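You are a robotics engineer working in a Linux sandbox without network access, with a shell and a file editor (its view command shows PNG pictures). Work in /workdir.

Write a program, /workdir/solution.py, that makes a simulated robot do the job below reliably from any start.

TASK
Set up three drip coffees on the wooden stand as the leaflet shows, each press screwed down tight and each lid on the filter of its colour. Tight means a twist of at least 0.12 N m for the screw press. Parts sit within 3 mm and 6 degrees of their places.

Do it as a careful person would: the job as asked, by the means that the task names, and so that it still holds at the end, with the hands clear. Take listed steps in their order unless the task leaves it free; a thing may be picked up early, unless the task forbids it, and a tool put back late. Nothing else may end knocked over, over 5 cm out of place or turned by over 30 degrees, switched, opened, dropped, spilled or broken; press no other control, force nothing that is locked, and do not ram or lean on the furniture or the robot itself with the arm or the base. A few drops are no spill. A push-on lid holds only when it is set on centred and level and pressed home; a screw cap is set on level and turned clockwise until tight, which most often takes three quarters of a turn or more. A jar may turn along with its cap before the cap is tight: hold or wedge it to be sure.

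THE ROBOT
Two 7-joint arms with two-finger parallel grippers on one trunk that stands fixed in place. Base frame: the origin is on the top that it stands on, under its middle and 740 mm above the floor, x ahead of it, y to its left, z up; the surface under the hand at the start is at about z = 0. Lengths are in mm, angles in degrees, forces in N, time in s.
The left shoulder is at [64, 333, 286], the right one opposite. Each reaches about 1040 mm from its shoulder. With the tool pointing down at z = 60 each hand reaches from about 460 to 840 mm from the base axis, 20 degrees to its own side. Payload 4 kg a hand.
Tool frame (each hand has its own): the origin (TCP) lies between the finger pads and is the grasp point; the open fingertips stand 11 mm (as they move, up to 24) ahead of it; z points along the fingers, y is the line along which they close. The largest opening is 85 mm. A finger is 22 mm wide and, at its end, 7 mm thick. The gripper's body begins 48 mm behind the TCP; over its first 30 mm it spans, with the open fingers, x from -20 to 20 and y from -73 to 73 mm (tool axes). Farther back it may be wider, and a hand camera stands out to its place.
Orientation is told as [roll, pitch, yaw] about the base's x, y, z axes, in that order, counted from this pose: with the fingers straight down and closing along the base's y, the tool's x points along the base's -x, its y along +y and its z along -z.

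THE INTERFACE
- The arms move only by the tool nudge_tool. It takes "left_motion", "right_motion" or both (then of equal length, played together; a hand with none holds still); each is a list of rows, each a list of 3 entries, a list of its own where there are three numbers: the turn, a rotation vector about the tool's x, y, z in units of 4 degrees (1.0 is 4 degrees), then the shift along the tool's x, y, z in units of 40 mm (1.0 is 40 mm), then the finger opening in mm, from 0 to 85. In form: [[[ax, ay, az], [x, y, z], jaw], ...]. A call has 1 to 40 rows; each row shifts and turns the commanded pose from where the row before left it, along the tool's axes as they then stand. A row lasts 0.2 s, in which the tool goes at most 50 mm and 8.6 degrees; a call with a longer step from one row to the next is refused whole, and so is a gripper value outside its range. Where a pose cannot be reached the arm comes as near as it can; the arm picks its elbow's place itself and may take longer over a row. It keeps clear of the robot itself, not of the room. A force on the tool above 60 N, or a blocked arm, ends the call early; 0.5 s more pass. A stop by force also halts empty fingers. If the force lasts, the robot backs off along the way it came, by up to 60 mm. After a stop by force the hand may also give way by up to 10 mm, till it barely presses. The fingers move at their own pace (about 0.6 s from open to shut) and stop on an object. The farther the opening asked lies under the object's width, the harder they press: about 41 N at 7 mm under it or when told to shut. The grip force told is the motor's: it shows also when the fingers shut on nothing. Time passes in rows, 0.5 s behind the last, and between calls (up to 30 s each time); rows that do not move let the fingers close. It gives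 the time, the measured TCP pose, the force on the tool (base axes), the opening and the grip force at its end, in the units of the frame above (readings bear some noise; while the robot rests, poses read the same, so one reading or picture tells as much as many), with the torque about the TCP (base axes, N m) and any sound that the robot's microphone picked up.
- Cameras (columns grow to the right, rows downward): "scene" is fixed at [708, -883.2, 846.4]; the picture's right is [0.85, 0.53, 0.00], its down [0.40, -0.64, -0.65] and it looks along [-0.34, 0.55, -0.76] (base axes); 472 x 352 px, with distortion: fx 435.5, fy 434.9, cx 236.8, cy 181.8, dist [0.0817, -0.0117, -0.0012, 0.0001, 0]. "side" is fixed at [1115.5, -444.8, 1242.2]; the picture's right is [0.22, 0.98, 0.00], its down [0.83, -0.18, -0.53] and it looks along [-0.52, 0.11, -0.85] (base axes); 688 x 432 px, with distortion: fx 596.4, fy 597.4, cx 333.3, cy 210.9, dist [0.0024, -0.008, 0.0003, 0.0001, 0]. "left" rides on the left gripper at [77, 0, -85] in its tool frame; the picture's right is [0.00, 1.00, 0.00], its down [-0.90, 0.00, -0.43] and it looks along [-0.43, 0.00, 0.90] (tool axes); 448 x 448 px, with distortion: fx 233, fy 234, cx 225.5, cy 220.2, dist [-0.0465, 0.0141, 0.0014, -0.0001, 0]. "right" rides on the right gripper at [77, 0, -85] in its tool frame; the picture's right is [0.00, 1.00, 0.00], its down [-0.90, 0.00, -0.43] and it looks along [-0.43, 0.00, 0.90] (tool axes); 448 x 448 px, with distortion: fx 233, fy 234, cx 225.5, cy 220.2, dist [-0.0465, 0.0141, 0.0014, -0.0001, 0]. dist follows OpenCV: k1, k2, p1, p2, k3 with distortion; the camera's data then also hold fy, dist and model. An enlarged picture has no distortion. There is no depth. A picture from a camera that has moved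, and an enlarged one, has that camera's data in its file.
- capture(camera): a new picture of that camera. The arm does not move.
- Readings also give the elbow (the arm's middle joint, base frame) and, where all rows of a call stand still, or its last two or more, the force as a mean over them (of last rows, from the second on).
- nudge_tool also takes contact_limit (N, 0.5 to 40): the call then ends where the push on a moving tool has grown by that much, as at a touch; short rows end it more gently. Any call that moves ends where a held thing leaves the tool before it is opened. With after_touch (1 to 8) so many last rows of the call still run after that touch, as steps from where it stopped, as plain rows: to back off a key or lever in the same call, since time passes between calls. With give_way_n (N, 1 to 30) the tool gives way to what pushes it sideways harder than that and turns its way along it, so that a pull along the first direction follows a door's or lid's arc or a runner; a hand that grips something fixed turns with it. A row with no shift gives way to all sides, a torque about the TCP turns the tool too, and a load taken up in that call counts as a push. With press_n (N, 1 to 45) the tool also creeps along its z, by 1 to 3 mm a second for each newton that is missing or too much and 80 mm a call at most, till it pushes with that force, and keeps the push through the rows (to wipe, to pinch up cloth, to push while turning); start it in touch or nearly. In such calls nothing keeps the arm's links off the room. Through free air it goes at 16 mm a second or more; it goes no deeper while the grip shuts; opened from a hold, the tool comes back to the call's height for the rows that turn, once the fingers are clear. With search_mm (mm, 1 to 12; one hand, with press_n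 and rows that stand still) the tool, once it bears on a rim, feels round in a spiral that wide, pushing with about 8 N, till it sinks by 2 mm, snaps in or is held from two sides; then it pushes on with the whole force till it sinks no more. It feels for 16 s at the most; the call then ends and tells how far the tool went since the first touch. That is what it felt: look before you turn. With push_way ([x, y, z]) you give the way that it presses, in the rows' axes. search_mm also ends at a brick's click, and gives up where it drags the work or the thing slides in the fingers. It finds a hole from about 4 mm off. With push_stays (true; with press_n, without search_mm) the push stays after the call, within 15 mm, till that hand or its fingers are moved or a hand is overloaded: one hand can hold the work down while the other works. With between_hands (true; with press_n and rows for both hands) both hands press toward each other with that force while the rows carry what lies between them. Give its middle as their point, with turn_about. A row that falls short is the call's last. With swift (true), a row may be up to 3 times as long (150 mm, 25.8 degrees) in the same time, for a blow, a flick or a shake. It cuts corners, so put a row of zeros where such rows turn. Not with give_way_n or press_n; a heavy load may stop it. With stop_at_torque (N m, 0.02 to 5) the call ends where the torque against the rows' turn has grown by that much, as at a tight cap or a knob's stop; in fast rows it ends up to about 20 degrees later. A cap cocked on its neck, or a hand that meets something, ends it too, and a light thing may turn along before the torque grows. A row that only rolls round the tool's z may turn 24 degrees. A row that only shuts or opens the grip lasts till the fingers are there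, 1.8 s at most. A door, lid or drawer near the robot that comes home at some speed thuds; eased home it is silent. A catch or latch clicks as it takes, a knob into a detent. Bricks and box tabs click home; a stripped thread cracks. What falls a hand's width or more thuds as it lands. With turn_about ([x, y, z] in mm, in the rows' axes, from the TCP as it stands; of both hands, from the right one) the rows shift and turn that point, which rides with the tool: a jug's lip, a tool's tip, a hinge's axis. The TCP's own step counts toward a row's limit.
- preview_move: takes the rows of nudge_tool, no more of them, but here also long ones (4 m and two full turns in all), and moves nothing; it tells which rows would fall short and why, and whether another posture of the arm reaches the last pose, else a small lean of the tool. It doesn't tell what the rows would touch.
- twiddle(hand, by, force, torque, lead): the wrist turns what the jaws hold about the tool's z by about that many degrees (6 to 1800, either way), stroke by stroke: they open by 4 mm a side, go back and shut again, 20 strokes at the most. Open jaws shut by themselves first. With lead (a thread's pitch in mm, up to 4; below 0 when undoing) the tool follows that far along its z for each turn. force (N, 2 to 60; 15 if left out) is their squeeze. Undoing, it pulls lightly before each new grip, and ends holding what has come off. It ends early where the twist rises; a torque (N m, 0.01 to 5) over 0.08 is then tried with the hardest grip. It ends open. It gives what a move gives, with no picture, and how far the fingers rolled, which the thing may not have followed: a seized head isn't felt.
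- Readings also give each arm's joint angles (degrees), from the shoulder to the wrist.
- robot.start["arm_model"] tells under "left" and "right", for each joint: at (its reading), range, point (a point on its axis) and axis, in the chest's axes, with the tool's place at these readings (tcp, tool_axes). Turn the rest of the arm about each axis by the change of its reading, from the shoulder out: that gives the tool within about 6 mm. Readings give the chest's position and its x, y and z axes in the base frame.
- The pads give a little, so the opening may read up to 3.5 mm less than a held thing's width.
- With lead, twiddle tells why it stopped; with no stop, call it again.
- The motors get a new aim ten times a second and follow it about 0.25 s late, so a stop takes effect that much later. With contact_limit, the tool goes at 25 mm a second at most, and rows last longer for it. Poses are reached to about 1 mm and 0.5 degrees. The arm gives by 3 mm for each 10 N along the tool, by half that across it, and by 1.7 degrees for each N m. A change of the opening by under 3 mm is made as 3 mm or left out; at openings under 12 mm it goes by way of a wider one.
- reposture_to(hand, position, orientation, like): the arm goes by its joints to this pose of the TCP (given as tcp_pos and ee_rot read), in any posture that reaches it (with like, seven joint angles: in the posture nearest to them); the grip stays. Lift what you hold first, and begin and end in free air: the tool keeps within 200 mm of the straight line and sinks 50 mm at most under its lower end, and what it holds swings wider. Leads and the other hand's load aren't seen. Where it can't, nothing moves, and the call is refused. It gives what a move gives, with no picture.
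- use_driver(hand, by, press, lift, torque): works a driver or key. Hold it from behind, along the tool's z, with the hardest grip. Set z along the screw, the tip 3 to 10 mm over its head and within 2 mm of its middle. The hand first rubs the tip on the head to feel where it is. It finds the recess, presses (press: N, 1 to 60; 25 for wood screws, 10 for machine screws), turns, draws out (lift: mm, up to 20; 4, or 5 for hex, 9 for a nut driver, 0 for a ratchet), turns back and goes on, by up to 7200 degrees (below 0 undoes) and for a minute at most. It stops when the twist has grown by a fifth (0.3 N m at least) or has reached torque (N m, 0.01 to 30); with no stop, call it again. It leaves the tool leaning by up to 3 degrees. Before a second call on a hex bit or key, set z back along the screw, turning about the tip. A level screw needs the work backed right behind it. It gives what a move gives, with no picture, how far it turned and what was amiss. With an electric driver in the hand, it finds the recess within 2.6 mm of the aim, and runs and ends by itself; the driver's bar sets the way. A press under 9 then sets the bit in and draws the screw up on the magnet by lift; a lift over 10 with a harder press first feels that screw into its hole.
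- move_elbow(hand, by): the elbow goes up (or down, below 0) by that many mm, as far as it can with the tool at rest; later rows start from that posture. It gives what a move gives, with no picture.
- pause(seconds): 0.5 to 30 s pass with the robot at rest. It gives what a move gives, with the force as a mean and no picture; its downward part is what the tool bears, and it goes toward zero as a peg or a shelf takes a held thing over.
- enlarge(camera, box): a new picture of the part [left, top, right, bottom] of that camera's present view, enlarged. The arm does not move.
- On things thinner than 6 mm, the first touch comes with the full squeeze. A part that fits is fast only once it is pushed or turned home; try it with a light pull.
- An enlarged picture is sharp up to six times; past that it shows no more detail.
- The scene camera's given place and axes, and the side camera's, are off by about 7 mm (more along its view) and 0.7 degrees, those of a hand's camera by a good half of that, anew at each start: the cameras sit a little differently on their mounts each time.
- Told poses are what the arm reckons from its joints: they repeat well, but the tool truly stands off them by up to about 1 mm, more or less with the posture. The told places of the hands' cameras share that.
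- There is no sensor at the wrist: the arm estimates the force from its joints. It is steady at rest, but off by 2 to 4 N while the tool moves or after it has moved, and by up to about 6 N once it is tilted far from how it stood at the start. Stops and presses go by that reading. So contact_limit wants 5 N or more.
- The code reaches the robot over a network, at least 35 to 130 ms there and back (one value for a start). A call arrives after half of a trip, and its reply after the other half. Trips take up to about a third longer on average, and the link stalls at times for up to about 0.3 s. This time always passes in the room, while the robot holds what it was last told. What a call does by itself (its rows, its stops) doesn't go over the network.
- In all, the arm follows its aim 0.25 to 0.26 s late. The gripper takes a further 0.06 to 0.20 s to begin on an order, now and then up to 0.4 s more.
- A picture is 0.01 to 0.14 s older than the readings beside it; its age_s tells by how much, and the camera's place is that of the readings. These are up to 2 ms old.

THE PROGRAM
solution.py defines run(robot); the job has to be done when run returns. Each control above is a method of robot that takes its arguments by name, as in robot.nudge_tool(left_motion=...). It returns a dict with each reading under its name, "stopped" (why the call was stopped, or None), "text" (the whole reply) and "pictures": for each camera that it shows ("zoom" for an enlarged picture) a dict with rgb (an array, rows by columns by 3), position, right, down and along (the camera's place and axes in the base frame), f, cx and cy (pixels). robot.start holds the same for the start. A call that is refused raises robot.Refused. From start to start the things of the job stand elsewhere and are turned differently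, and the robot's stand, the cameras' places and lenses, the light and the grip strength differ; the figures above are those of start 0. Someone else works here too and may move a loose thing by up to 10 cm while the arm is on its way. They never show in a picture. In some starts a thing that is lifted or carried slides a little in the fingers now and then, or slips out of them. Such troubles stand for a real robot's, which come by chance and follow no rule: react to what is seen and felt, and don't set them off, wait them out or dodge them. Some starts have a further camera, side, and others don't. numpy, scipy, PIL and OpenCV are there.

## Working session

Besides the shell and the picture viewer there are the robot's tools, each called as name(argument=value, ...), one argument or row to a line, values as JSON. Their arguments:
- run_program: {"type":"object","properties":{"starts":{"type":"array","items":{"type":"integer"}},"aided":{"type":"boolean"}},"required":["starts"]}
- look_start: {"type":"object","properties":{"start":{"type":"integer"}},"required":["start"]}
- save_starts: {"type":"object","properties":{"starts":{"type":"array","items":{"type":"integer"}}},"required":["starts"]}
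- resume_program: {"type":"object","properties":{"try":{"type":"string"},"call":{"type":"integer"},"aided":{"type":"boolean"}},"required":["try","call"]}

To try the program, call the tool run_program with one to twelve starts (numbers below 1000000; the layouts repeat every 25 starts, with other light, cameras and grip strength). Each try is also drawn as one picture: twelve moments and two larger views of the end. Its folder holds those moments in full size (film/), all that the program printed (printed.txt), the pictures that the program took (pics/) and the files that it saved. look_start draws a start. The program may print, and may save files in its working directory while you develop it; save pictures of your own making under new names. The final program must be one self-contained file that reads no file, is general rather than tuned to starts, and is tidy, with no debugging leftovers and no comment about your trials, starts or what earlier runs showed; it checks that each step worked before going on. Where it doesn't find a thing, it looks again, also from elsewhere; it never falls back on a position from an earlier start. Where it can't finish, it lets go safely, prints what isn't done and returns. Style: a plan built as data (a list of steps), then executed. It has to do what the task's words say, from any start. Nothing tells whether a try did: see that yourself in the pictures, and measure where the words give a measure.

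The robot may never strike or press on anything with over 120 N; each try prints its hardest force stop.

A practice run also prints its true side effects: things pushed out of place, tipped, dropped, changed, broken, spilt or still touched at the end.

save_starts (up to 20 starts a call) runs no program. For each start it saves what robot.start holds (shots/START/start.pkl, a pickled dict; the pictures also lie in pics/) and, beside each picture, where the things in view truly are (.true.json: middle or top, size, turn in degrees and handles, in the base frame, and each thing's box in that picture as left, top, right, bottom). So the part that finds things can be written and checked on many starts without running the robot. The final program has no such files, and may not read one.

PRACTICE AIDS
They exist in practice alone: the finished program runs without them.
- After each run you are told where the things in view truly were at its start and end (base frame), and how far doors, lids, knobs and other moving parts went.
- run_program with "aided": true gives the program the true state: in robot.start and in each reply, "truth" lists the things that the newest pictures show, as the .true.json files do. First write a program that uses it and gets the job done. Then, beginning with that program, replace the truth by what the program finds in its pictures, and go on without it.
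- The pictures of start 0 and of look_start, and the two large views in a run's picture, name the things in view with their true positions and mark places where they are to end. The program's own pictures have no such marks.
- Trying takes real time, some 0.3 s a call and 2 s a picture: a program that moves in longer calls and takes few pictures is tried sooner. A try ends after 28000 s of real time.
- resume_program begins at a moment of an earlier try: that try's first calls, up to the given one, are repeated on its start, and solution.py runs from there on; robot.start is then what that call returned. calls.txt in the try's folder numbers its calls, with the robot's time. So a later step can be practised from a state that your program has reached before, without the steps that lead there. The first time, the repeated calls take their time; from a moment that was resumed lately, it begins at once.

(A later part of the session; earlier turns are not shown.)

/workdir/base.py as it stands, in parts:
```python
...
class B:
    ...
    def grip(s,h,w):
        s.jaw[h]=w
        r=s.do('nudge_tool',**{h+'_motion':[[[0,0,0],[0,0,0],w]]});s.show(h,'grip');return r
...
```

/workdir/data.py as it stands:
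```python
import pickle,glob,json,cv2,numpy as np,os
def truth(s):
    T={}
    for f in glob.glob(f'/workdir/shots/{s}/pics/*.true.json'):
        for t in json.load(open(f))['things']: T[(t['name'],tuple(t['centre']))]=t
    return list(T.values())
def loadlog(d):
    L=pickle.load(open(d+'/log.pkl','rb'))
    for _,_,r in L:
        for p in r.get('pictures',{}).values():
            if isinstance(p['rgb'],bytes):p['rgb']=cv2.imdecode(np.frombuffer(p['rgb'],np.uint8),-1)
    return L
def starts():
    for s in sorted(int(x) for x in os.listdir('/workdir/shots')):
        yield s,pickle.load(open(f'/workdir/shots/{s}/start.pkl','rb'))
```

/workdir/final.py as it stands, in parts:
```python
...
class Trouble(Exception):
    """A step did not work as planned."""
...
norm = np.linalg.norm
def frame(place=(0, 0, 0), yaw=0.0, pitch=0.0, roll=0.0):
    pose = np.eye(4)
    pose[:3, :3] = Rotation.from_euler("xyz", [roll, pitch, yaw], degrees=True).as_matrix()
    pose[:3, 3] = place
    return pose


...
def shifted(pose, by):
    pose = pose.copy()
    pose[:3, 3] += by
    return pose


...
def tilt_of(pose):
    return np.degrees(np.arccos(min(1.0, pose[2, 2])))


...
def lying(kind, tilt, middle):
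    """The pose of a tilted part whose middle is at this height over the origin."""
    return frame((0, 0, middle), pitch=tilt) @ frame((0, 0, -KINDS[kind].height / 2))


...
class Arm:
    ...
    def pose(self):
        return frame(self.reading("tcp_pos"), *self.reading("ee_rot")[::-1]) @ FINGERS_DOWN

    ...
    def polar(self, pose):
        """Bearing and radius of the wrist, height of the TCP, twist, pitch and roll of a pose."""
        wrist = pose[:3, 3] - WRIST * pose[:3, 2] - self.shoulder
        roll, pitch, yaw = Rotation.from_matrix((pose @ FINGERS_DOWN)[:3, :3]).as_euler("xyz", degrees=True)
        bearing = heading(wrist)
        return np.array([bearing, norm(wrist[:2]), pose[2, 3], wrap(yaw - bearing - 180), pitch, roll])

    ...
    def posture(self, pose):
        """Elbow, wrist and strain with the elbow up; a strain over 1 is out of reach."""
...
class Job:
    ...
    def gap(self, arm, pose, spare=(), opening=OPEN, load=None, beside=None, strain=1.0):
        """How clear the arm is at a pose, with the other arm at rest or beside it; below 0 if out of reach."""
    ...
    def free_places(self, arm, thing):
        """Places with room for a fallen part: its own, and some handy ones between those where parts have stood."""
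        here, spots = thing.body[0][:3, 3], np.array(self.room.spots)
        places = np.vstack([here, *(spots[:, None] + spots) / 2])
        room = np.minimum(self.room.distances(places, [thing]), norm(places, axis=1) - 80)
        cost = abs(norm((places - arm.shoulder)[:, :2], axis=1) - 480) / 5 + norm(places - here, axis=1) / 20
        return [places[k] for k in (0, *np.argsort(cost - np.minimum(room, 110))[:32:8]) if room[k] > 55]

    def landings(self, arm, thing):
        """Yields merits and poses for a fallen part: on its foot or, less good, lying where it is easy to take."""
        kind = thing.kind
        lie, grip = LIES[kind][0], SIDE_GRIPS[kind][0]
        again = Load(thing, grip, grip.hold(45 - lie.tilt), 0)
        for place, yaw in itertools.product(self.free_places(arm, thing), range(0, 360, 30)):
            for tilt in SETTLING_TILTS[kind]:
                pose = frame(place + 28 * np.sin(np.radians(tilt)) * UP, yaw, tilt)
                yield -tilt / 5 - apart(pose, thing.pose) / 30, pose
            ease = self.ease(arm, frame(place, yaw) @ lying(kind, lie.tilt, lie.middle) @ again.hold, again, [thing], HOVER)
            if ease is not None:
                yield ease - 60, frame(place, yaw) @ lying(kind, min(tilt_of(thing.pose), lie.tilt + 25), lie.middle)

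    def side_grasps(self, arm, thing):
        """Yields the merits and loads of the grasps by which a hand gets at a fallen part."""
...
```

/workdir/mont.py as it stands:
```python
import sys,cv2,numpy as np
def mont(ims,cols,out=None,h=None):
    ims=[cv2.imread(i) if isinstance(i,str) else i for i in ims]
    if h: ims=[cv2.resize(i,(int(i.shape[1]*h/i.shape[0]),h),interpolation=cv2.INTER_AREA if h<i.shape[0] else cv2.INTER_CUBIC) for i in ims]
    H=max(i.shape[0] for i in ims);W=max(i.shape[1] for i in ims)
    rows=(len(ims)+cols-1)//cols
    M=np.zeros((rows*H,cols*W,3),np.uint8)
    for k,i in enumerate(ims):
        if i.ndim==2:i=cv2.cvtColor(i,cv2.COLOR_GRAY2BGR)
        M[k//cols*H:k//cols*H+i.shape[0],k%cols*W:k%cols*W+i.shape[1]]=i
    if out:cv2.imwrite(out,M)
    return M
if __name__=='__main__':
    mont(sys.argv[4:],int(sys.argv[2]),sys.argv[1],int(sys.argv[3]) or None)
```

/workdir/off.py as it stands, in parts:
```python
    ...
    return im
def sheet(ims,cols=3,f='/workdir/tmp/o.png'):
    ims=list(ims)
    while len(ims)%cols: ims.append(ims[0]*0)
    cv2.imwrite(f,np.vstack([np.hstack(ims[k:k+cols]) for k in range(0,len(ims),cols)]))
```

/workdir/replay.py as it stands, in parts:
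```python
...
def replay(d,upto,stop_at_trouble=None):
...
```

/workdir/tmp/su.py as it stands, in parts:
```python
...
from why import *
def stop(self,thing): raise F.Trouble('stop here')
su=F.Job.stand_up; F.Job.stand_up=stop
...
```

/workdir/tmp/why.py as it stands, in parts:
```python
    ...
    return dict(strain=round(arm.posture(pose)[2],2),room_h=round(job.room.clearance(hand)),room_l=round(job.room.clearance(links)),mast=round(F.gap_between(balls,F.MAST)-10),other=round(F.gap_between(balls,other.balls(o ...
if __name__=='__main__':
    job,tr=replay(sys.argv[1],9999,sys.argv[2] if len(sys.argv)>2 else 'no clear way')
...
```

run_program(
  starts=[75,76,78,80,83],
  aided=true,
)

```text
start 75: the program ran to its end; ended at 707 s after 307 calls; force stops 0; side effects: none; picture: runs/028_start75/film.png
truly, at the start (base frame, mm): coffee stand middle [367.0, -190.0, 11.0], turned -49.0 degrees; milk glass middle [414.0, 41.0, 43.0], turned -92.0 degrees; red drip filter middle [160.0, 6.0, 30.0], turned -85.0 degrees; red filter lid middle [699.0, -354.0, 17.0], turned 32.0 degrees; milk glass middle [451.0, -110.0, 43.0], turned -48.0 degrees; gold drip filter middle [321.0, 179.0, 30.0], turned 82.0 degrees; gold filter lid middle [515.0, -535.0, 17.0], turned 150.0 degrees; milk glass middle [567.0, -211.0, 43.0], turned 19.0 degrees; teal drip filter middle [105.0, -140.0, 30.0], turned -44.0 degrees; teal filter lid middle [320.0, -446.0, 17.0], turned -150.0 degrees; screw press middle [537.0, -440.0, 23.0], turned 42.0 degrees; screw press middle [669.0, -253.0, 23.0], turned 152.0 degrees; screw press middle [217.0, -393.0, 23.0], turned 49.0 degrees; leaflet middle [661.0, 46.0, 133.0], turned -46.0 degrees
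truly, at the end (base frame, mm): coffee stand middle [367.0, -190.0, 11.0], turned -49.0 degrees; milk glass middle [414.0, 41.0, 43.0], turned -92.0 degrees; red drip filter middle [160.0, 6.0, 30.0], turned -85.0 degrees; red filter lid middle [699.0, -354.0, 17.0], turned 32.0 degrees; milk glass middle [457.0, -117.0, 43.0], turned -168.0 degrees; gold drip filter middle [321.0, 179.0, 30.0], turned 82.0 degrees; gold filter lid middle [515.0, -535.0, 17.0], turned 150.0 degrees; milk glass middle [567.0, -211.0, 43.0], turned 19.0 degrees; teal drip filter middle [222.0, -272.0, 30.0], turned -114.0 degrees; teal filter lid middle [320.0, -446.0, 17.0], turned -150.0 degrees; screw press middle [605.0, -442.0, 23.0], turned -59.0 degrees; screw press middle [665.0, -268.0, 18.0], turned -132.0 degrees; screw press middle [217.0, -393.0, 23.0], turned 49.0 degrees
  stood up teal filter 105
  stood up press 112
  stood up glass 86
again: no hand gets at the fallen teal filter
again: no hand gets at the fallen teal filter
again: no hand gets at the fallen teal filter
again: no hand gets at the fallen teal filter
again: no hand gets at the fallen teal filter
again: no hand gets at the fallen teal filter
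again: no hand gets at the fallen teal filter
again: no hand gets at the fallen teal filter
again: no hand gets at the fallen teal filter
again: no hand gets at the fallen teal filter
again: no hand gets at the fallen teal filter
again: no hand gets at the fallen teal filter
Not done: again; again; again

start 76: the program ran to its end; ended at 1004 s after 469 calls; force stops 0; side effects: none; picture: runs/028_start76/film.png
truly, at the start (base frame, mm): coffee stand middle [339.0, -184.0, 11.0], turned -46.0 degrees; milk glass middle [346.0, -4.0, 43.0], turned 64.0 degrees; red drip filter middle [200.0, 47.0, 30.0], turned 115.0 degrees; red filter lid middle [737.0, -272.0, 17.0], turned 58.0 degrees; milk glass middle [430.0, -109.0, 43.0], turned -96.0 degrees; gold drip filter middle [173.0, 199.0, 30.0], turned -45.0 degrees; gold filter lid middle [704.0, -452.0, 17.0], turned 154.0 degrees; milk glass middle [413.0, 73.0, 43.0], turned 139.0 degrees; teal drip filter middle [130.0, -178.0, 30.0], turned -118.0 degrees; teal filter lid middle [469.0, -472.0, 17.0], turned -106.0 degrees; screw press middle [527.0, -187.0, 23.0], turned -49.0 degrees; screw press middle [393.0, -381.0, 23.0], turned 142.0 degrees; screw press middle [541.0, -77.0, 23.0], turned 62.0 degrees; leaflet middle [589.0, 130.0, 133.0], turned -47.0 degrees
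truly, at the end (base frame, mm): coffee stand middle [339.0, -184.0, 11.0], turned -46.0 degrees; milk glass middle [346.0, -4.0, 43.0], turned 64.0 degrees; red drip filter middle [200.0, 47.0, 30.0], turned 115.0 degrees; red filter lid middle [779.0, -272.0, 17.0], turned 46.0 degrees; milk glass middle [421.0, -105.0, 43.0], turned -91.0 degrees; gold drip filter middle [217.0, 222.0, 30.0], turned 81.0 degrees; gold filter lid middle [671.0, -381.0, 17.0], turned 156.0 degrees; milk glass middle [468.0, 0.0, 43.0], turned -124.0 degrees; teal drip filter middle [130.0, -178.0, 30.0], turned -118.0 degrees; teal filter lid middle [469.0, -472.0, 17.0], turned -106.0 degrees; screw press middle [506.0, -167.0, 13.0], turned -40.0 degrees; screw press middle [393.0, -381.0, 23.0], turned 142.0 degrees; screw press middle [615.0, -232.0, 23.0], turned 149.0 degrees
  stood up gold filter 105
lay press: the left arm finds no clear way
lay press: the left arm finds no clear way
lay press: the left arm finds no clear way
again: the right arm was stopped: stopped in row 30 (right hand): the held thing left the tool; the commanded pose is now the measured one
again: the right arm was stopped: stopped in row 8 (right hand): the held thing left the tool; the commanded pose is now the measured one
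again: no hand gets at the fallen press
again: no hand gets at the fallen press
lay lid: the right arm was stopped: stopped in row 14 (right hand): the held thing left the tool; the commanded pose is now the measured one
lay lid: the fingers did not get the gold lid
again: no hand gets at the fallen press
again: no hand gets at the fallen press
again: no hand gets at the fallen press
again: no hand gets at the fallen press
again: no hand gets at the fallen press
again: no hand gets at the fallen press
again: no hand gets at the fallen press
again: no hand gets at the fallen press
again: no hand gets at the fallen press
again: no hand gets at the fallen press
again: no hand gets at the fallen press
again: no hand gets at the fallen press
lay lid: the right arm finds no clear way
lay lid: the right arm finds no clear way
lay lid: the right arm finds no clear way
lay lid: the right arm finds no clear way
again: no hand gets at the fallen press
again: no hand gets at the fallen press
again: no hand gets at the fallen press
again: no hand gets at the fallen press
again: the right arm was stopped: stopped in row 11 (right hand): the held thing left the tool; the commanded pose is now the measured one
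  stood up glass 85
again: the fingers did not get the gold filter
  stood up press 114
again: no hand gets at the fallen gold filter
again: no hand gets at the fallen gold filter
Not done: again; again; again; again; lay lid; again; again

start 78: the program ran to its end; ended at 574 s after 256 calls; force stops 0; side effects: none; picture: runs/028_start78/film.png
truly, at the start (base frame, mm): coffee stand middle [289.0, -135.0, 11.0], turned -45.0 degrees; milk glass middle [424.0, 83.0, 43.0], turned 44.0 degrees; red drip filter middle [113.0, 47.0, 30.0], turned -34.0 degrees; red filter lid middle [640.0, -192.0, 17.0], turned -139.0 degrees; milk glass middle [330.0, 149.0, 43.0], turned -146.0 degrees; gold drip filter middle [200.0, 239.0, 30.0], turned -64.0 degrees; gold filter lid middle [438.0, -104.0, 17.0], turned -40.0 degrees; milk glass middle [515.0, -12.0, 43.0], turned 59.0 degrees; teal drip filter middle [359.0, -26.0, 30.0], turned -138.0 degrees; teal filter lid middle [220.0, -274.0, 17.0], turned -124.0 degrees; screw press middle [453.0, -466.0, 23.0], turned 81.0 degrees; screw press middle [449.0, -323.0, 23.0], turned 75.0 degrees; screw press middle [558.0, -87.0, 23.0], turned -41.0 degrees; leaflet middle [555.0, 172.0, 133.0], turned -46.0 degrees
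truly, at the end (base frame, mm): coffee stand middle [289.0, -135.0, 11.0], turned -45.0 degrees; milk glass middle [424.0, 83.0, 43.0], turned 44.0 degrees; red drip filter middle [113.0, 47.0, 30.0], turned -34.0 degrees; red filter lid middle [640.0, -192.0, 17.0], turned -139.0 degrees; milk glass middle [330.0, 149.0, 43.0], turned -146.0 degrees; gold drip filter middle [200.0, 239.0, 30.0], turned -64.0 degrees; gold filter lid middle [441.0, -104.0, 17.0], turned -40.0 degrees; milk glass middle [359.0, -20.0, 43.0], turned 95.0 degrees; teal drip filter middle [543.0, -249.0, 30.0], turned -178.0 degrees; teal filter lid middle [220.0, -274.0, 17.0], turned -124.0 degrees; screw press middle [503.0, -481.0, 23.0], turned 99.0 degrees; screw press middle [449.0, -323.0, 23.0], turned 75.0 degrees; screw press middle [564.0, -100.0, 23.0], turned -62.0 degrees
  stood up teal filter 105
  stood up press 111
  stood up glass 86
lay filter: the left arm finds no clear way
lay filter: the left arm finds no clear way
lay filter: the left arm finds no clear way
lay filter: the left arm finds no clear way
again: the right arm was stopped: stopped in row 11 (right hand): the held thing left the tool; the commanded pose is now the measured one
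Not done: lay filter; invert

start 80: the program ran to its end; ended at 751 s after 315 calls; force stops 0; side effects: none; picture: runs/028_start80/film.png
truly, at the start (base frame, mm): coffee stand middle [428.0, -214.0, 11.0], turned 53.0 degrees; milk glass middle [262.0, 21.0, 43.0], turned 165.0 degrees; red drip filter middle [125.0, -7.0, 30.0], turned -79.0 degrees; red filter lid middle [639.0, -222.0, 17.0], turned 111.0 degrees; milk glass middle [376.0, 16.0, 43.0], turned 27.0 degrees; gold drip filter middle [80.0, 181.0, 30.0], turned -125.0 degrees; gold filter lid middle [722.0, -92.0, 17.0], turned 48.0 degrees; milk glass middle [627.0, 145.0, 43.0], turned 87.0 degrees; teal drip filter middle [169.0, -181.0, 30.0], turned 25.0 degrees; teal filter lid middle [621.0, 20.0, 17.0], turned -63.0 degrees; screw press middle [781.0, 21.0, 23.0], turned -12.0 degrees; screw press middle [487.0, 82.0, 23.0], turned 135.0 degrees; screw press middle [749.0, 197.0, 23.0], turned 22.0 degrees; leaflet middle [395.0, 311.0, 133.0], turned 0.0 degrees
truly, at the end (base frame, mm): coffee stand middle [428.0, -214.0, 11.0], turned 53.0 degrees; milk glass middle [228.0, 96.0, 43.0], turned 21.0 degrees; red drip filter middle [125.0, -7.0, 30.0], turned -79.0 degrees; red filter lid middle [650.0, -266.0, 17.0], turned -159.0 degrees; milk glass middle [376.0, 16.0, 43.0], turned 27.0 degrees; gold drip filter middle [80.0, 181.0, 30.0], turned -125.0 degrees; gold filter lid middle [722.0, -92.0, 17.0], turned 48.0 degrees; milk glass middle [627.0, 145.0, 43.0], turned 87.0 degrees; teal drip filter middle [200.0, -82.0, 30.0], turned 59.0 degrees; teal filter lid middle [579.0, 23.0, 17.0], turned 14.0 degrees; screw press middle [781.0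, 21.0, 23.0], turned -12.0 degrees; screw press middle [481.0, 81.0, 23.0], turned 138.0 degrees; screw press middle [749.0, 197.0, 23.0], turned 22.0 degrees; leaflet middle [395.0, 311.0, 133.0], turned 0.0 degrees
again: the teal filter is not where it was
lay press: the left arm finds no clear way
lay press: the left arm finds no clear way
lay press: the left arm finds no clear way
  stood up press 109
  stood up teal lid 137
lay glass: the right arm finds no clear way
  stood up glass 86
  stood up red lid 138
lay press: the left arm finds no clear way
lay press: the left arm finds no clear way
lay press: the left arm finds no clear way
  stood up press 111
All three coffees are set up.

start 83: the program ran to its end; ended at 604 s after 288 calls; force stops 0; side effects: none; picture: runs/028_start83/film.png
truly, at the start (base frame, mm): coffee stand middle [302.0, -123.0, 11.0], turned -45.0 degrees; milk glass middle [285.0, 71.0, 43.0], turned -42.0 degrees; red drip filter middle [161.0, 196.0, 30.0], turned 33.0 degrees; red filter lid middle [485.0, -486.0, 17.0], turned -130.0 degrees; milk glass middle [130.0, -193.0, 43.0], turned -38.0 degrees; gold drip filter middle [395.0, 19.0, 30.0], turned -108.0 degrees; gold filter lid middle [509.0, -277.0, 17.0], turned -130.0 degrees; milk glass middle [241.0, -433.0, 43.0], turned -126.0 degrees; teal drip filter middle [106.0, 86.0, 30.0], turned -132.0 degrees; teal filter lid middle [613.0, -227.0, 17.0], turned -165.0 degrees; screw press middle [271.0, -340.0, 23.0], turned -49.0 degrees; screw press middle [386.0, -360.0, 23.0], turned -74.0 degrees; screw press middle [765.0, -266.0, 23.0], turned -139.0 degrees; leaflet middle [577.0, 141.0, 133.0], turned -43.0 degrees
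truly, at the end (base frame, mm): coffee stand middle [302.0, -123.0, 11.0], turned -45.0 degrees; milk glass middle [274.0, 77.0, 43.0], turned -34.0 degrees; red drip filter middle [521.0, -72.0, 30.0], turned 60.0 degrees; red filter lid middle [485.0, -486.0, 17.0], turned -130.0 degrees; milk glass middle [130.0, -193.0, 43.0], turned -38.0 degrees; gold drip filter middle [392.0, -20.0, 30.0], turned -156.0 degrees; gold filter lid middle [509.0, -277.0, 17.0], turned -130.0 degrees; milk glass middle [241.0, -433.0, 43.0], turned -126.0 degrees; teal drip filter middle [106.0, 86.0, 30.0], turned -132.0 degrees; teal filter lid middle [637.0, -303.0, 17.0], turned 55.0 degrees; screw press middle [271.0, -340.0, 23.0], turned -49.0 degrees; screw press middle [386.0, -360.0, 23.0], turned -74.0 degrees; screw press middle [765.0, -266.0, 23.0], turned -139.0 degrees; leaflet middle [577.0, 141.0, 133.0], turned -43.0 degrees
lay filter: the right arm finds no clear way
  stood up gold filter 105
lay press: the right arm finds no clear way
lay press: the right arm finds no clear way
lay press: the right arm finds no clear way
lay press: the right arm finds no clear way
  stood up teal lid 137
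  stood up glass 86
lay filter: the right arm finds no clear way
  stood up red filter 105
  stood up teal lid 137
lay press: the right arm finds no clear way
lay press: the right arm finds no clear way
lay press: the right arm finds no clear way
lay press: the left arm finds no clear way
Not done: lay press; lay press
```

```bash
cd /workdir && for r in 75 76 78 80; do echo == $r; grep "^###\|^## stand\|choose_side\|find_fallen.*TRUE" runs/028_start$r/lines.txt | grep -v "recover\|put_back\|^### again" | awk '!s[$0]++' | sed 's/ cpu.*//' | cut -c1-190 | awk '!s[$0]++'; done
```

```text
== 75
### survey ()
### calibrate ('left',)
### calibrate ('right',)
### lay ('filter', 100)
  # find_fallen filter at [ 148. -106.] [150.6,-95.5,37.5] yaw 122 tilt 105.1 TRUE [151.0, -96.0] z-30.0 yaw 52.0 tilt 105
## stand_up teal filter [131.8,-73.5,45.3] yaw 122 tilt 105.1
  # choose_side_grasp left teal filter polar [-70. 623.  46.  22. -40.  -3.] -> [-92. 441.  43.  62.  35.   0.] [189.7,-195.8,14.0] yaw -30 tilt 30.0 of 20
### lay ('press', 88)
  # find_fallen press at [ 540. -446.] [538.7,-451.2,20.3] yaw 88 tilt 111.7 TRUE [539.0, -452.0] z-14.0 yaw 89.0 tilt 109
## stand_up press [539.3,-429.8,28.8] yaw 88 tilt 111.7
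  # choose_side_grasp right press polar [-32. 557.  38. -60. -37.  -0.] -> [  6. 461.  29. -66.  35.   0.] [610.0,-438.2,18.0] yaw -60 tilt 40.0 of 42
### lay ('lid', 103)
### lay ('glass', 86)
  # find_fallen glass at [ 434. -122.] [458.7,-116.7,29.4] yaw -35 tilt 85.7 TRUE [458.0, -117.0] z-17.0 yaw -59.0 tilt 86
## stand_up glass [421.7,-137.4,26.2] yaw -35 tilt 85.7
  # choose_side_grasp left glass polar [-29. 651.  34.  50. -40.  11.] -> [-35. 485.  63. -55.  35.   0.] [458.7,-116.7,4.9] yaw -90 tilt 10.0 of 43
### lay ('filter', 101)
  # find_fallen filter at [ 198. -266.] [201.3,-262.5,37.1] yaw -158 tilt 105.0 TRUE [201.0, -263.0] z-30.0 yaw -80.0 tilt 105
### invert ()
  # find_fallen filter at [ 222. -272.] [222.5,-272.0,30.8] yaw -139 tilt 179.0 TRUE [222.0, -272.0] z0.0 yaw -114.0 tilt 180
## stand_up teal filter [222.3,-272.4,60.8] yaw -139 tilt 179.0
### TROUBLE no hand gets at the fallen teal filter
  # find_fallen press at [ 662. -262.] [665.2,-266.9,20.3] yaw 95 tilt 110.1 TRUE [665.0, -268.0] z-20.0 yaw -132.0 tilt 107
### clear_hands 
== 76
### survey ()
### calibrate ('left',)
### calibrate ('right',)
### lay ('filter', 100)
  # find_fallen filter at [190. 262.] [188.2,260.7,37.8] yaw 159 tilt 105.2 TRUE [188.0, 261.0] z-30.0 yaw 80.0 tilt 105
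## stand_up gold filter [161.0,270.7,45.7] yaw 159 tilt 105.2
  # choose_side_grasp right gold filter polar [ 55. 617.  45. -75. -50.  -0.] -> [ 69. 520.  44.  51.  25.   0.] [188.2,260.7,14.0] yaw 120 tilt 30.0 of 61
### lay ('press', 88)
### TROUBLE the left arm finds no clear way
  # find_fallen press at [536. -90.] [541.4,-95.3,18.1] yaw 123 tilt 109.6 TRUE [542.0, -96.0] z-20.0 yaw 75.0 tilt 107
## stand_up press [529.6,-77.2,25.8] yaw 123 tilt 109.6
  # choose_side_grasp right press polar [  6. 597.  34. -63. -45.   0.] -> [ -2. 506.  31.  62.  25.   0.] [633.6,-230.9,18.0] yaw 60 tilt 40.0 of 82
### TROUBLE the right arm was stopped: stopped in row 30 (right hand): the held thing left the tool; the commanded pose is now the measured one
  # find_fallen press at [ 662. -230.] [663.1,-221.4,11.6] yaw 88 tilt 113.9 TRUE [663.0, -220.0] z-19.0 yaw -2.0 tilt 116
## stand_up press [664.0,-200.4,20.9] yaw 88 tilt 113.9
  # choose_side_grasp right press polar [-11. 605.  29. -81. -49.   0.] -> [ -1. 536.  31.  61.  25.   0.] [663.1,-221.4,18.0] yaw 60 tilt 40.0 of 89
### TROUBLE the right arm was stopped: stopped in row 8 (right hand): the held thing left the tool; the commanded pose is now the measured one
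  # find_fallen press at [ 580. -230.] [574.0,-217.5,13.4] yaw 109 tilt 116.2 TRUE [574.0, -217.0] z-19.0 yaw 19.0 tilt 116
## stand_up press [567.4,-197.9,23.5] yaw 109 tilt 116.2
### TROUBLE no hand gets at the fallen press
### lay ('lid', 103)
### TROUBLE the right arm was stopped: stopped in row 14 (right hand): the held thing left the tool; the commanded pose is now the measured one
### TROUBLE the fingers did not get the gold lid
  # find_fallen lid at [ 604. -464.] [601.1,-456.1,16.4] yaw 25 tilt 137.2 TRUE [601.0, -456.0] z-16.0 yaw 115.0 tilt 136
### lay ('glass', 86)
  # find_fallen glass at [400. 104.] [429.2,99.0,29.8] yaw -26 tilt 85.4 TRUE [429.0, 99.0] z-14.0 yaw -116.0 tilt 86
### lay ('filter', 101)
  # find_fallen filter at [182. 224.] [185.5,225.1,38.0] yaw 148 tilt 105.2 TRUE [186.0, 225.0] z-25.0 yaw 70.0 tilt 105
### invert ()
### TROUBLE the right arm finds no clear way
## stand_up gold lid [611.6,-451.2,28.8] yaw 25 tilt 137.2
  # choose_side_grasp right gold lid polar [-39. 454.  30.  63.  52. -13.] -> [ 11. 587.  30.  79. -45.   0.] [635.2,-435.6,18.0] yaw -90 tilt 40.0 of 47
### TROUBLE the right arm was stopped: stopped in row 11 (right hand): the held thing left the tool; the commanded pose is now the measured one
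## stand_up glass [391.6,118.4,26.4] yaw -26 tilt 85.4
  # choose_side_grasp right glass polar [ 31. 582.  34. -51. -30. -14.] -> [ 63. 491.  62. -93.  45.   0.] [469.7,-0.2,4.9] yaw -30 tilt 10.0 of 38
## stand_up gold filter [216.9,218.2,60.7] yaw 80 tilt 179.7
  # choose_side_grasp right gold filter polar [ 73. 512.  76.   7.  10.  -0.] -> [ 92. 508.  69.  88. -40.   0.] [252.4,177.8,56.3] yaw 180 tilt 130.0 of 3
### TROUBLE the fingers did not get the gold filter
  # find_fallen filter at [216. 222.] [217.2,221.6,30.7] yaw -68 tilt 179.8 TRUE [217.0, 222.0] z0.0 yaw 81.0 tilt 180
  # find_fallen press at [ 510. -160.] [506.2,-166.8,13.5] yaw -130 tilt 116.1 TRUE [506.0, -167.0] z-19.0 yaw -40.0 tilt 116
## stand_up press [571.0,-198.9,20.3] yaw 110 tilt 114.0
  # choose_side_grasp right press polar [ -9. 602.  28. -61. -49.  -0.] -> [ -2. 489.  31.  62.  25.   0.] [616.5,-228.2,18.0] yaw 60 tilt 40.0 of 67
## stand_up gold filter [217.1,221.5,60.7] yaw -68 tilt 179.8
### TROUBLE no hand gets at the fallen gold filter
### clear_hands 
== 78
### survey ()
### calibrate ('left',)
### calibrate ('right',)
### lay ('filter', 100)
  # find_fallen filter at [378. -76.] [372.7,-82.5,37.2] yaw -1 tilt 105.0 TRUE [373.0, -83.0] z-26.0 yaw -75.0 tilt 105
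## stand_up teal filter [401.3,-77.7,45.0] yaw -1 tilt 105.0
  # choose_side_grasp right teal filter polar [ 58. 365.  45. -47.  20.  15.] -> [-13. 620.  46. -47. -55.  -0.] [542.0,-255.2,14.0] yaw 120 tilt 30.0 of 15
### lay ('press', 88)
  # find_fallen press at [556. -86.] [559.9,-89.9,18.0] yaw 120 tilt 110.8 TRUE [560.0, -91.0] z-14.0 yaw -60.0 tilt 109
## stand_up press [549.2,-71.2,26.2] yaw 120 tilt 110.8
  # choose_side_grasp right press polar [ 14. 575.  37. -74. -26.  -0.] -> [  4. 615.  28. 116.  45.   0.] [559.9,-89.9,18.0] yaw 120 tilt 40.0 of 5
### lay ('lid', 103)
### lay ('glass', 86)
  # find_fallen glass at [536.  -4.] [511.2,-10.6,30.3] yaw -151 tilt 85.7 TRUE [512.0, -11.0] z-13.0 yaw -73.0 tilt 86
## stand_up glass [547.5,11.3,27.0] yaw -151 tilt 85.7
  # choose_side_grasp left glass polar [-49. 533.  35.  81.  21.  -0.] -> [-73. 593.  62. -47. -55.  -0.] [356.7,-22.5,4.9] yaw 60 tilt 10.0 of 16
### lay ('filter', 101)
### TROUBLE the left arm finds no clear way
  # find_fallen press at [ 442. -464.] [441.5,-469.4,18.9] yaw 65 tilt 110.3 TRUE [441.0, -471.0] z-20.0 yaw -164.0 tilt 107
## stand_up press [450.7,-449.9,26.9] yaw 65 tilt 110.3
  # choose_side_grasp right press polar [-37. 412.  38. 101.  25.  -0.] -> [-43. 533.  28. -47. -45.  -0.] [450.0,-466.6,18.0] yaw 90 tilt 40.0 of 23
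### TROUBLE the right arm was stopped: stopped in row 11 (right hand): the held thing left the tool; the commanded pose is now the measured one
### clear_hands 
== 80
### survey ()
### calibrate ('left',)
### calibrate ('right',)
### lay ('filter', 100)
  # find_fallen filter at [ 198. -216.] [201.1,-210.7,36.9] yaw -138 tilt 105.0 TRUE [201.0, -211.0] z-23.0 yaw -45.0 tilt 105
## stand_up teal filter [179.2,-229.7,44.7] yaw -138 tilt 105.0
  # choose_side_grasp left teal filter polar [-64. 518.  45. -75.  20.  -0.] -> [-55. 625.  46.  55. -55.   0.] [170.0,-183.5,14.0] yaw 180 tilt 30.0 of 19
### TROUBLE the teal filter is not where it was
### lay ('press', 88)
### TROUBLE the left arm finds no clear way
  # find_fallen press at [490.  68.] [493.1,61.7,19.9] yaw 125 tilt 109.1 TRUE [494.0, 61.0] z-20.0 yaw 78.0 tilt 107
## stand_up press [480.5,79.4,27.5] yaw 125 tilt 109.1
  # choose_side_grasp right press polar [ 22. 596.  36. -77. -44.  -0.] -> [ 34. 539.  31.  56.  25.   0.] [505.7,107.5,18.0] yaw 90 tilt 40.0 of 62
### lay ('lid', 103)
  # find_fallen lid at [572.  -2.] [583.7,4.9,17.0] yaw 149 tilt 137.0 TRUE [584.0, 5.0] z-16.0 yaw -121.0 tilt 136
## stand_up teal lid [573.8,11.0,29.4] yaw 149 tilt 137.0
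  # choose_side_grasp right teal lid polar [ 18. 655.  33. -53. -32. -10.] -> [  9. 669.  28. 111.  65.   0.] [579.2,17.1,18.0] yaw 120 tilt 40.0 of 20
### lay ('glass', 86)
### TROUBLE the right arm finds no clear way
  # find_fallen glass at [284.   8.] [260.8,21.8,31.9] yaw 150 tilt 85.8 TRUE [261.0, 21.0] z-18.0 yaw 54.0 tilt 86
## stand_up glass [297.7,1.0,28.8] yaw 150 tilt 85.8
  # choose_side_grasp right glass polar [  81.  489.   36. -103.   30.   14.] -> [ 48. 571.  62. -48. -45.   0.] [228.5,95.8,4.9] yaw 180 tilt 10.0 of 43
### lay ('filter', 101)
### invert ()
  # find_fallen lid at [ 646. -260.] [659.8,-254.8,16.9] yaw -124 tilt 137.8 TRUE [660.0, -254.0] z-25.0 yaw 120.0 tilt 137
## stand_up red lid [653.4,-264.3,29.5] yaw -124 tilt 137.8
  # choose_side_grasp right red lid polar [ 21. 682.  33.  39. -33.  10.] -> [-19. 635.  28. 109.  65.   0.] [659.8,-254.8,18.0] yaw 90 tilt 40.0 of 15
  # find_fallen press at [502. 118.] [497.6,119.6,21.0] yaw -25 tilt 110.9 TRUE [496.0, 121.0] z-20.0 yaw -74.0 tilt 107
## stand_up press [517.0,110.4,29.3] yaw -25 tilt 110.9
  # choose_side_grasp right press polar [ 57. 599.  40. -82.  26.   0.] -> [ 22. 575.  28. -82. -45.   0.] [480.5,79.4,18.0] yaw 120 tilt 40.0 of 19
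### clear_hands 
```

```bash
cd /workdir && for r in 76 78 75 80; do echo == $r; awk '/^## stand_up (press|.* lid)/{f=1;n=0;print} f&&/nudge/{print; if(++n>9||/left the tool/)f=0}' runs/028_start$r/lines.txt | awk '/^##/{print;next} {for(i=1;i<=NF;i++) if($i=="w"&&$(i+2)>5) printf "%s:%s/%s%s ", $1,$(i+1),$(i+2),($0~/left the tool/?"!!\n":"")}' | cut -c1-200; done
```

```text
== 76
## stand_up press [529.6,-77.2,25.8] yaw 123 tilt 109.6
137:52.1/33.2 138:52.1/32.1 ## stand_up press [664.0,-200.4,20.9] yaw 88 tilt 113.9
159:51.5/31.7 160:51.5/32.7 ## stand_up press [567.4,-197.9,23.5] yaw 109 tilt 116.2
## stand_up press [567.4,-197.9,23.5] yaw 109 tilt 116.2
233:15.8/34.7 234:15.8/35.2 236:0.0/28.1!!
 ## stand_up press [567.4,-197.9,23.5] yaw 109 tilt 116.2
## stand_up press [567.4,-197.9,23.5] yaw 109 tilt 116.2
## stand_up press [567.4,-197.9,23.5] yaw 109 tilt 116.2
## stand_up press [567.4,-197.9,23.5] yaw 109 tilt 116.2
286:63.4/34.8 287:63.4/34.8 289:63.4/34.7 290:63.4/34.5 291:63.4/35.0 ## stand_up press [567.4,-197.9,23.5] yaw 109 tilt 116.2
## stand_up press [567.4,-197.9,23.5] yaw 109 tilt 116.2
## stand_up press [567.4,-197.9,23.5] yaw 109 tilt 116.2
## stand_up press [567.4,-197.9,23.5] yaw 109 tilt 116.2
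307:60.7/34.9 308:60.7/34.7 310:60.4/34.9 311:60.4/35.0 312:60.4/34.5 ## stand_up press [567.4,-197.9,23.5] yaw 109 tilt 116.2
## stand_up press [567.4,-197.9,23.5] yaw 109 tilt 116.2
## stand_up press [567.4,-197.9,23.5] yaw 109 tilt 116.2
## stand_up press [567.4,-197.9,23.5] yaw 109 tilt 116.2
## stand_up press [567.4,-197.9,23.5] yaw 109 tilt 116.2
## stand_up press [567.4,-197.9,23.5] yaw 109 tilt 116.2
## stand_up press [567.4,-197.9,23.5] yaw 109 tilt 116.2
## stand_up press [567.4,-197.9,23.5] yaw 109 tilt 116.2
350:6.9/34.7 351:6.9/35.0 353:6.9/34.9 354:6.9/34.8 355:6.9/34.3 ## stand_up gold lid [611.6,-451.2,28.8] yaw 25 tilt 137.2
370:63.4/29.3 371:63.4/29.3 ## stand_up press [571.0,-198.9,20.3] yaw 110 tilt 114.0
456:51.5/33.3 457:51.5/33.5 459:51.5/32.9 460:51.5/33.4 461:51.5/32.8 
== 78
## stand_up press [549.2,-71.2,26.2] yaw 120 tilt 110.8
136:49.7/24.4 137:49.7/24.9 139:49.7/24.1 140:49.7/24.1 141:49.7/24.7 ## stand_up press [450.7,-449.9,26.9] yaw 65 tilt 110.3
242:51.8/24.1 243:51.8/23.7 
== 75
## stand_up press [539.3,-429.8,28.8] yaw 88 tilt 111.7
154:49.7/31.2 155:49.7/31.4 157:49.7/31.1 158:49.7/31.0 
== 80
## stand_up press [480.5,79.4,27.5] yaw 125 tilt 109.1
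148:51.8/30.9 149:51.8/31.2 151:51.8/30.7 152:51.8/31.3 153:51.8/30.9 ## stand_up teal lid [573.8,11.0,29.4] yaw 149 tilt 137.0
185:63.4/29.5 186:63.4/29.9 188:63.4/29.8 189:63.4/29.6 190:63.4/30.0 ## stand_up red lid [653.4,-264.3,29.5] yaw -124 tilt 137.8
265:64.3/32.8 266:64.3/32.5 268:64.3/32.4 269:64.3/32.7 ## stand_up press [517.0,110.4,29.3] yaw -25 tilt 110.9
302:51.8/31.8 303:51.8/32.7 306:51.8/31.8 307:51.8/31.6 
```

```bash
cd /workdir && awk '/^## stand_up gold filter \[216.9/{f=1} f{print; if(++n>12) exit}' runs/028_start76/lines.txt | cut -c1-150; cat > tmp/mock.py <<'E'
import sys,time; sys.path.insert(0,'/workdir'); sys.path.insert(0,'/workdir/tmp')
from why import *
from off import kind_of, true_pose
def state(run,upto=None):
    """job after the survey+calibration, with things at their last true poses"""
    old=F.PLAN
    def stop(job): raise F.Trouble('stop here')
    F.PLAN=old[:3]+[('x',None,stop,())]
    job,_=replay(run,9999,'stop here'); F.PLAN=old
    return job
def put(job,kind,colour,near,pose):
    t=min((t for t in job.room.things if t.kind==kind and t.colour==colour),key=lambda t:F.norm(t.pose[:2,3]-near)); t.pose=pose; return t
def explain(job,thing):
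    for arm in job.arms.values():
        g=list(job.side_grasps(arm,thing)); L=list(job.landings(arm,thing))
        print(arm.name,'grasps',len(g),'landings',len(L),'beds',sum(F.tilt_of(p)>60 for _,p in L),job.free_places(arm,thing))
        for m,load in g[:3]:
            out=[]
            for mm,p in L:
                if F.tilt_of(p)>60:
                    arm.jaw=load.grip.opening; q=F.shifted(p@load.hold,12*F.UP); out.append((round(arm.posture(q)[2],2),round(max(-99,job.gap(arm,q,[thing],72)))))
            print(round(m),arm.polar(load.grasp),sorted(out)[:8])
if __name__=='__main__':
    job=state('028_start75'); explain(job,put(job,'filter','teal',(0,0),F.frame((222,-272,0),-139)@F.lying('filter',179,30.8)))
    job=state('028_start76'); explain(job,put(job,'filter','gold',(0,0),F.frame((217,222,0),-68)@F.lying('filter',179.8,30.8)))
E
python3 tmp/mock.py | sed 's/np.float64//g'
```

```text
## stand_up gold filter [216.9,218.2,60.7] yaw 80 tilt 179.7
  # choose_side_grasp right gold filter polar [ 73. 512.  76.   7.  10.  -0.] -> [ 92. 508.  69.  88. -40.   0.] [252.4,177.8,56.3] yaw 180 tilt 130.0
398 nudge r 13  t 846.6 [215.1, 215.8, 139.8] [0.3, 10.3, -100.1] F [0.3, -0.3, -2.2] Tz -0.15 w 71.9 0.0 q [-40, 35, -20] 
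399 nudge r 13 {'contact_limit': 7} t 849.8 [217.2, 214.9, 76.3] [-0.2, 10.4, -99.9] F [1.0, -0.6, -0.4] Tz -0.05 w 71.9 0.1 q [-37, 40, -24] 
400 nudge r 1  t 851.8 [217.5, 216.2, 83.0] [-0.1, 10.4, -99.6] F [0.1, -1.0, -1.5] Tz -0.1 w 45.5 0.1 q [-38, 39, -23] {'stopped': 'stopped in row 1 
401 nudge r 1  t 853.0 [217.5, 216.3, 83.0] [-0.2, 10.4, -99.6] F [0.0, -0.8, -1.5] Tz -0.11 w 71.9 0.1 q [-38, 39, -23] 
### TROUBLE the fingers did not get the gold filter
### recover  cpu 177
402 nudge r 3  t 854.2 [217.5, 216.3, 143.8] [-0.1, 10.5, -99.6] F [1.3, 0.9, -2.1] Tz -0.2 w 71.9 0.1 q [-41, 35, -19] 
403 move_ r 0 {'hand': 'right', 'by': 300} t 855.9 [217.3, 216.4, 143.4] [-0.2, 10.5, -99.6] F [1.2, -0.6, -1.3] Tz -0.09 w 71.9 0.0 q [-17, 13, -3] 
405 nudge r 13  t 859.2 [276.6, 174.2, 280.6] [0.3, 0.3, -36.4] F [0.8, -1.0, -2.6] Tz 0.04 w 84.8 0.1 q [-36, 22, 63] 
406 capture {'camera': 'right'} 
407 enlarge {'camera': 'right', 'box': [177, 48, 285, 156]} 
stopped at 72 trouble
right grasps 0 landings 152 beds 8 [array([ 222., -272.,    0.]), array([241.,  90.,   0.]), array([ 162., -269.,    0.]), array([ 620., -390.,    0.])]
left grasps 8 landings 154 beds 10 [array([ 222., -272.,    0.]), array([ 106., -143.,    0.]), array([ 241., -223.,    0.]), array([ 542., -108.,    0.])]
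-12 [-79. 647.  77. 120.   9.   0.] [((0.63), -2), ((0.64), -47), ((0.74), -68), ((0.76), -66), ((0.79), -99), ((1.01), -99), ((1.24), -99), ((1.28), -99)]
2 [-74. 621.  77. 115.  -1.   0.] [((0.66), -4), ((0.67), -47), ((0.77), -71), ((0.8), -39), ((0.88), -94), ((1.11), -99), ((1.35), -99), ((1.4), -99)]
-18 [-80. 604.  77.  76.   9.   1.] [((0.63), -2), ((0.64), -47), ((0.74), -68), ((0.76), -66), ((0.79), -99), ((1.01), -99), ((1.24), -99), ((1.28), -99)]
stopped at 71 trouble
right grasps 14 landings 160 beds 16 [array([217., 222.,   0.]), array([173., 198.,   0.]), array([ 606., -373.,    0.]), array([ 568., -282.,    0.])]
19 [ 70. 531.  77.  42.  10.   0.] [((0.4), 39), ((0.41), 61), ((0.42), 63), ((0.53), 53), ((0.55), 58), ((0.56), 19), ((0.65), 1), ((0.67), 58)]
18 [ 74. 575.  77.  38.  -0.   0.] [((0.47), 44), ((0.47), 60), ((0.48), 21), ((0.61), 52), ((0.63), 9), ((0.63), 37), ((0.68), -16), ((0.71), -45)]
-3 [ 75. 518.  76.  -8.  10.   0.] [((0.4), 39), ((0.41), 61), ((0.42), 63), ((0.53), 53), ((0.55), 58), ((0.56), 19), ((0.65), 1), ((0.67), 58)]
left grasps 0 landings 72 beds 0 [array([217., 222.,   0.]), array([173., 198.,   0.])]
```

```bash
cd /workdir && python3 -c "
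from data import *
L=loadlog('runs/028_start76'); print(L[400][2]['stopped']); print(L[400][2]['text'][-400:])"; grep -n "spigot\|28" geo.py | head
```

```text
stopped in row 1 (right hand): the held thing left the tool; the commanded pose is now the measured one
th: 45.5
right_finger_force: 0.1
right_joint angles: [51.2, 48.3, -37.8, 89.5, 39.3, 44.5, -23.1]
right_elbow: [260.9, -90.9, 567.9]
right joints allow a turn about the tool's z of: [220.0, -220.0]
chest position: [0.0, -0.0, 285.7]
chest axes: [[1.0, 0.0, 0.0], [0.0, 1.0, 0.0], [0.0, 0.0, 1.0]]
stopped in row 1 (right hand): the held thing left the tool; the commanded pose is now the measured one
42:    D=fit([('press',25,3),('lid',32,10),('glass',25,20),('slot',30,22),('filter',44,9),('filter',28,60)],{'right':np.zeros(6),'left':np.zeros(6)},(30,20,12,8,5,3),fix=(3,5))
```

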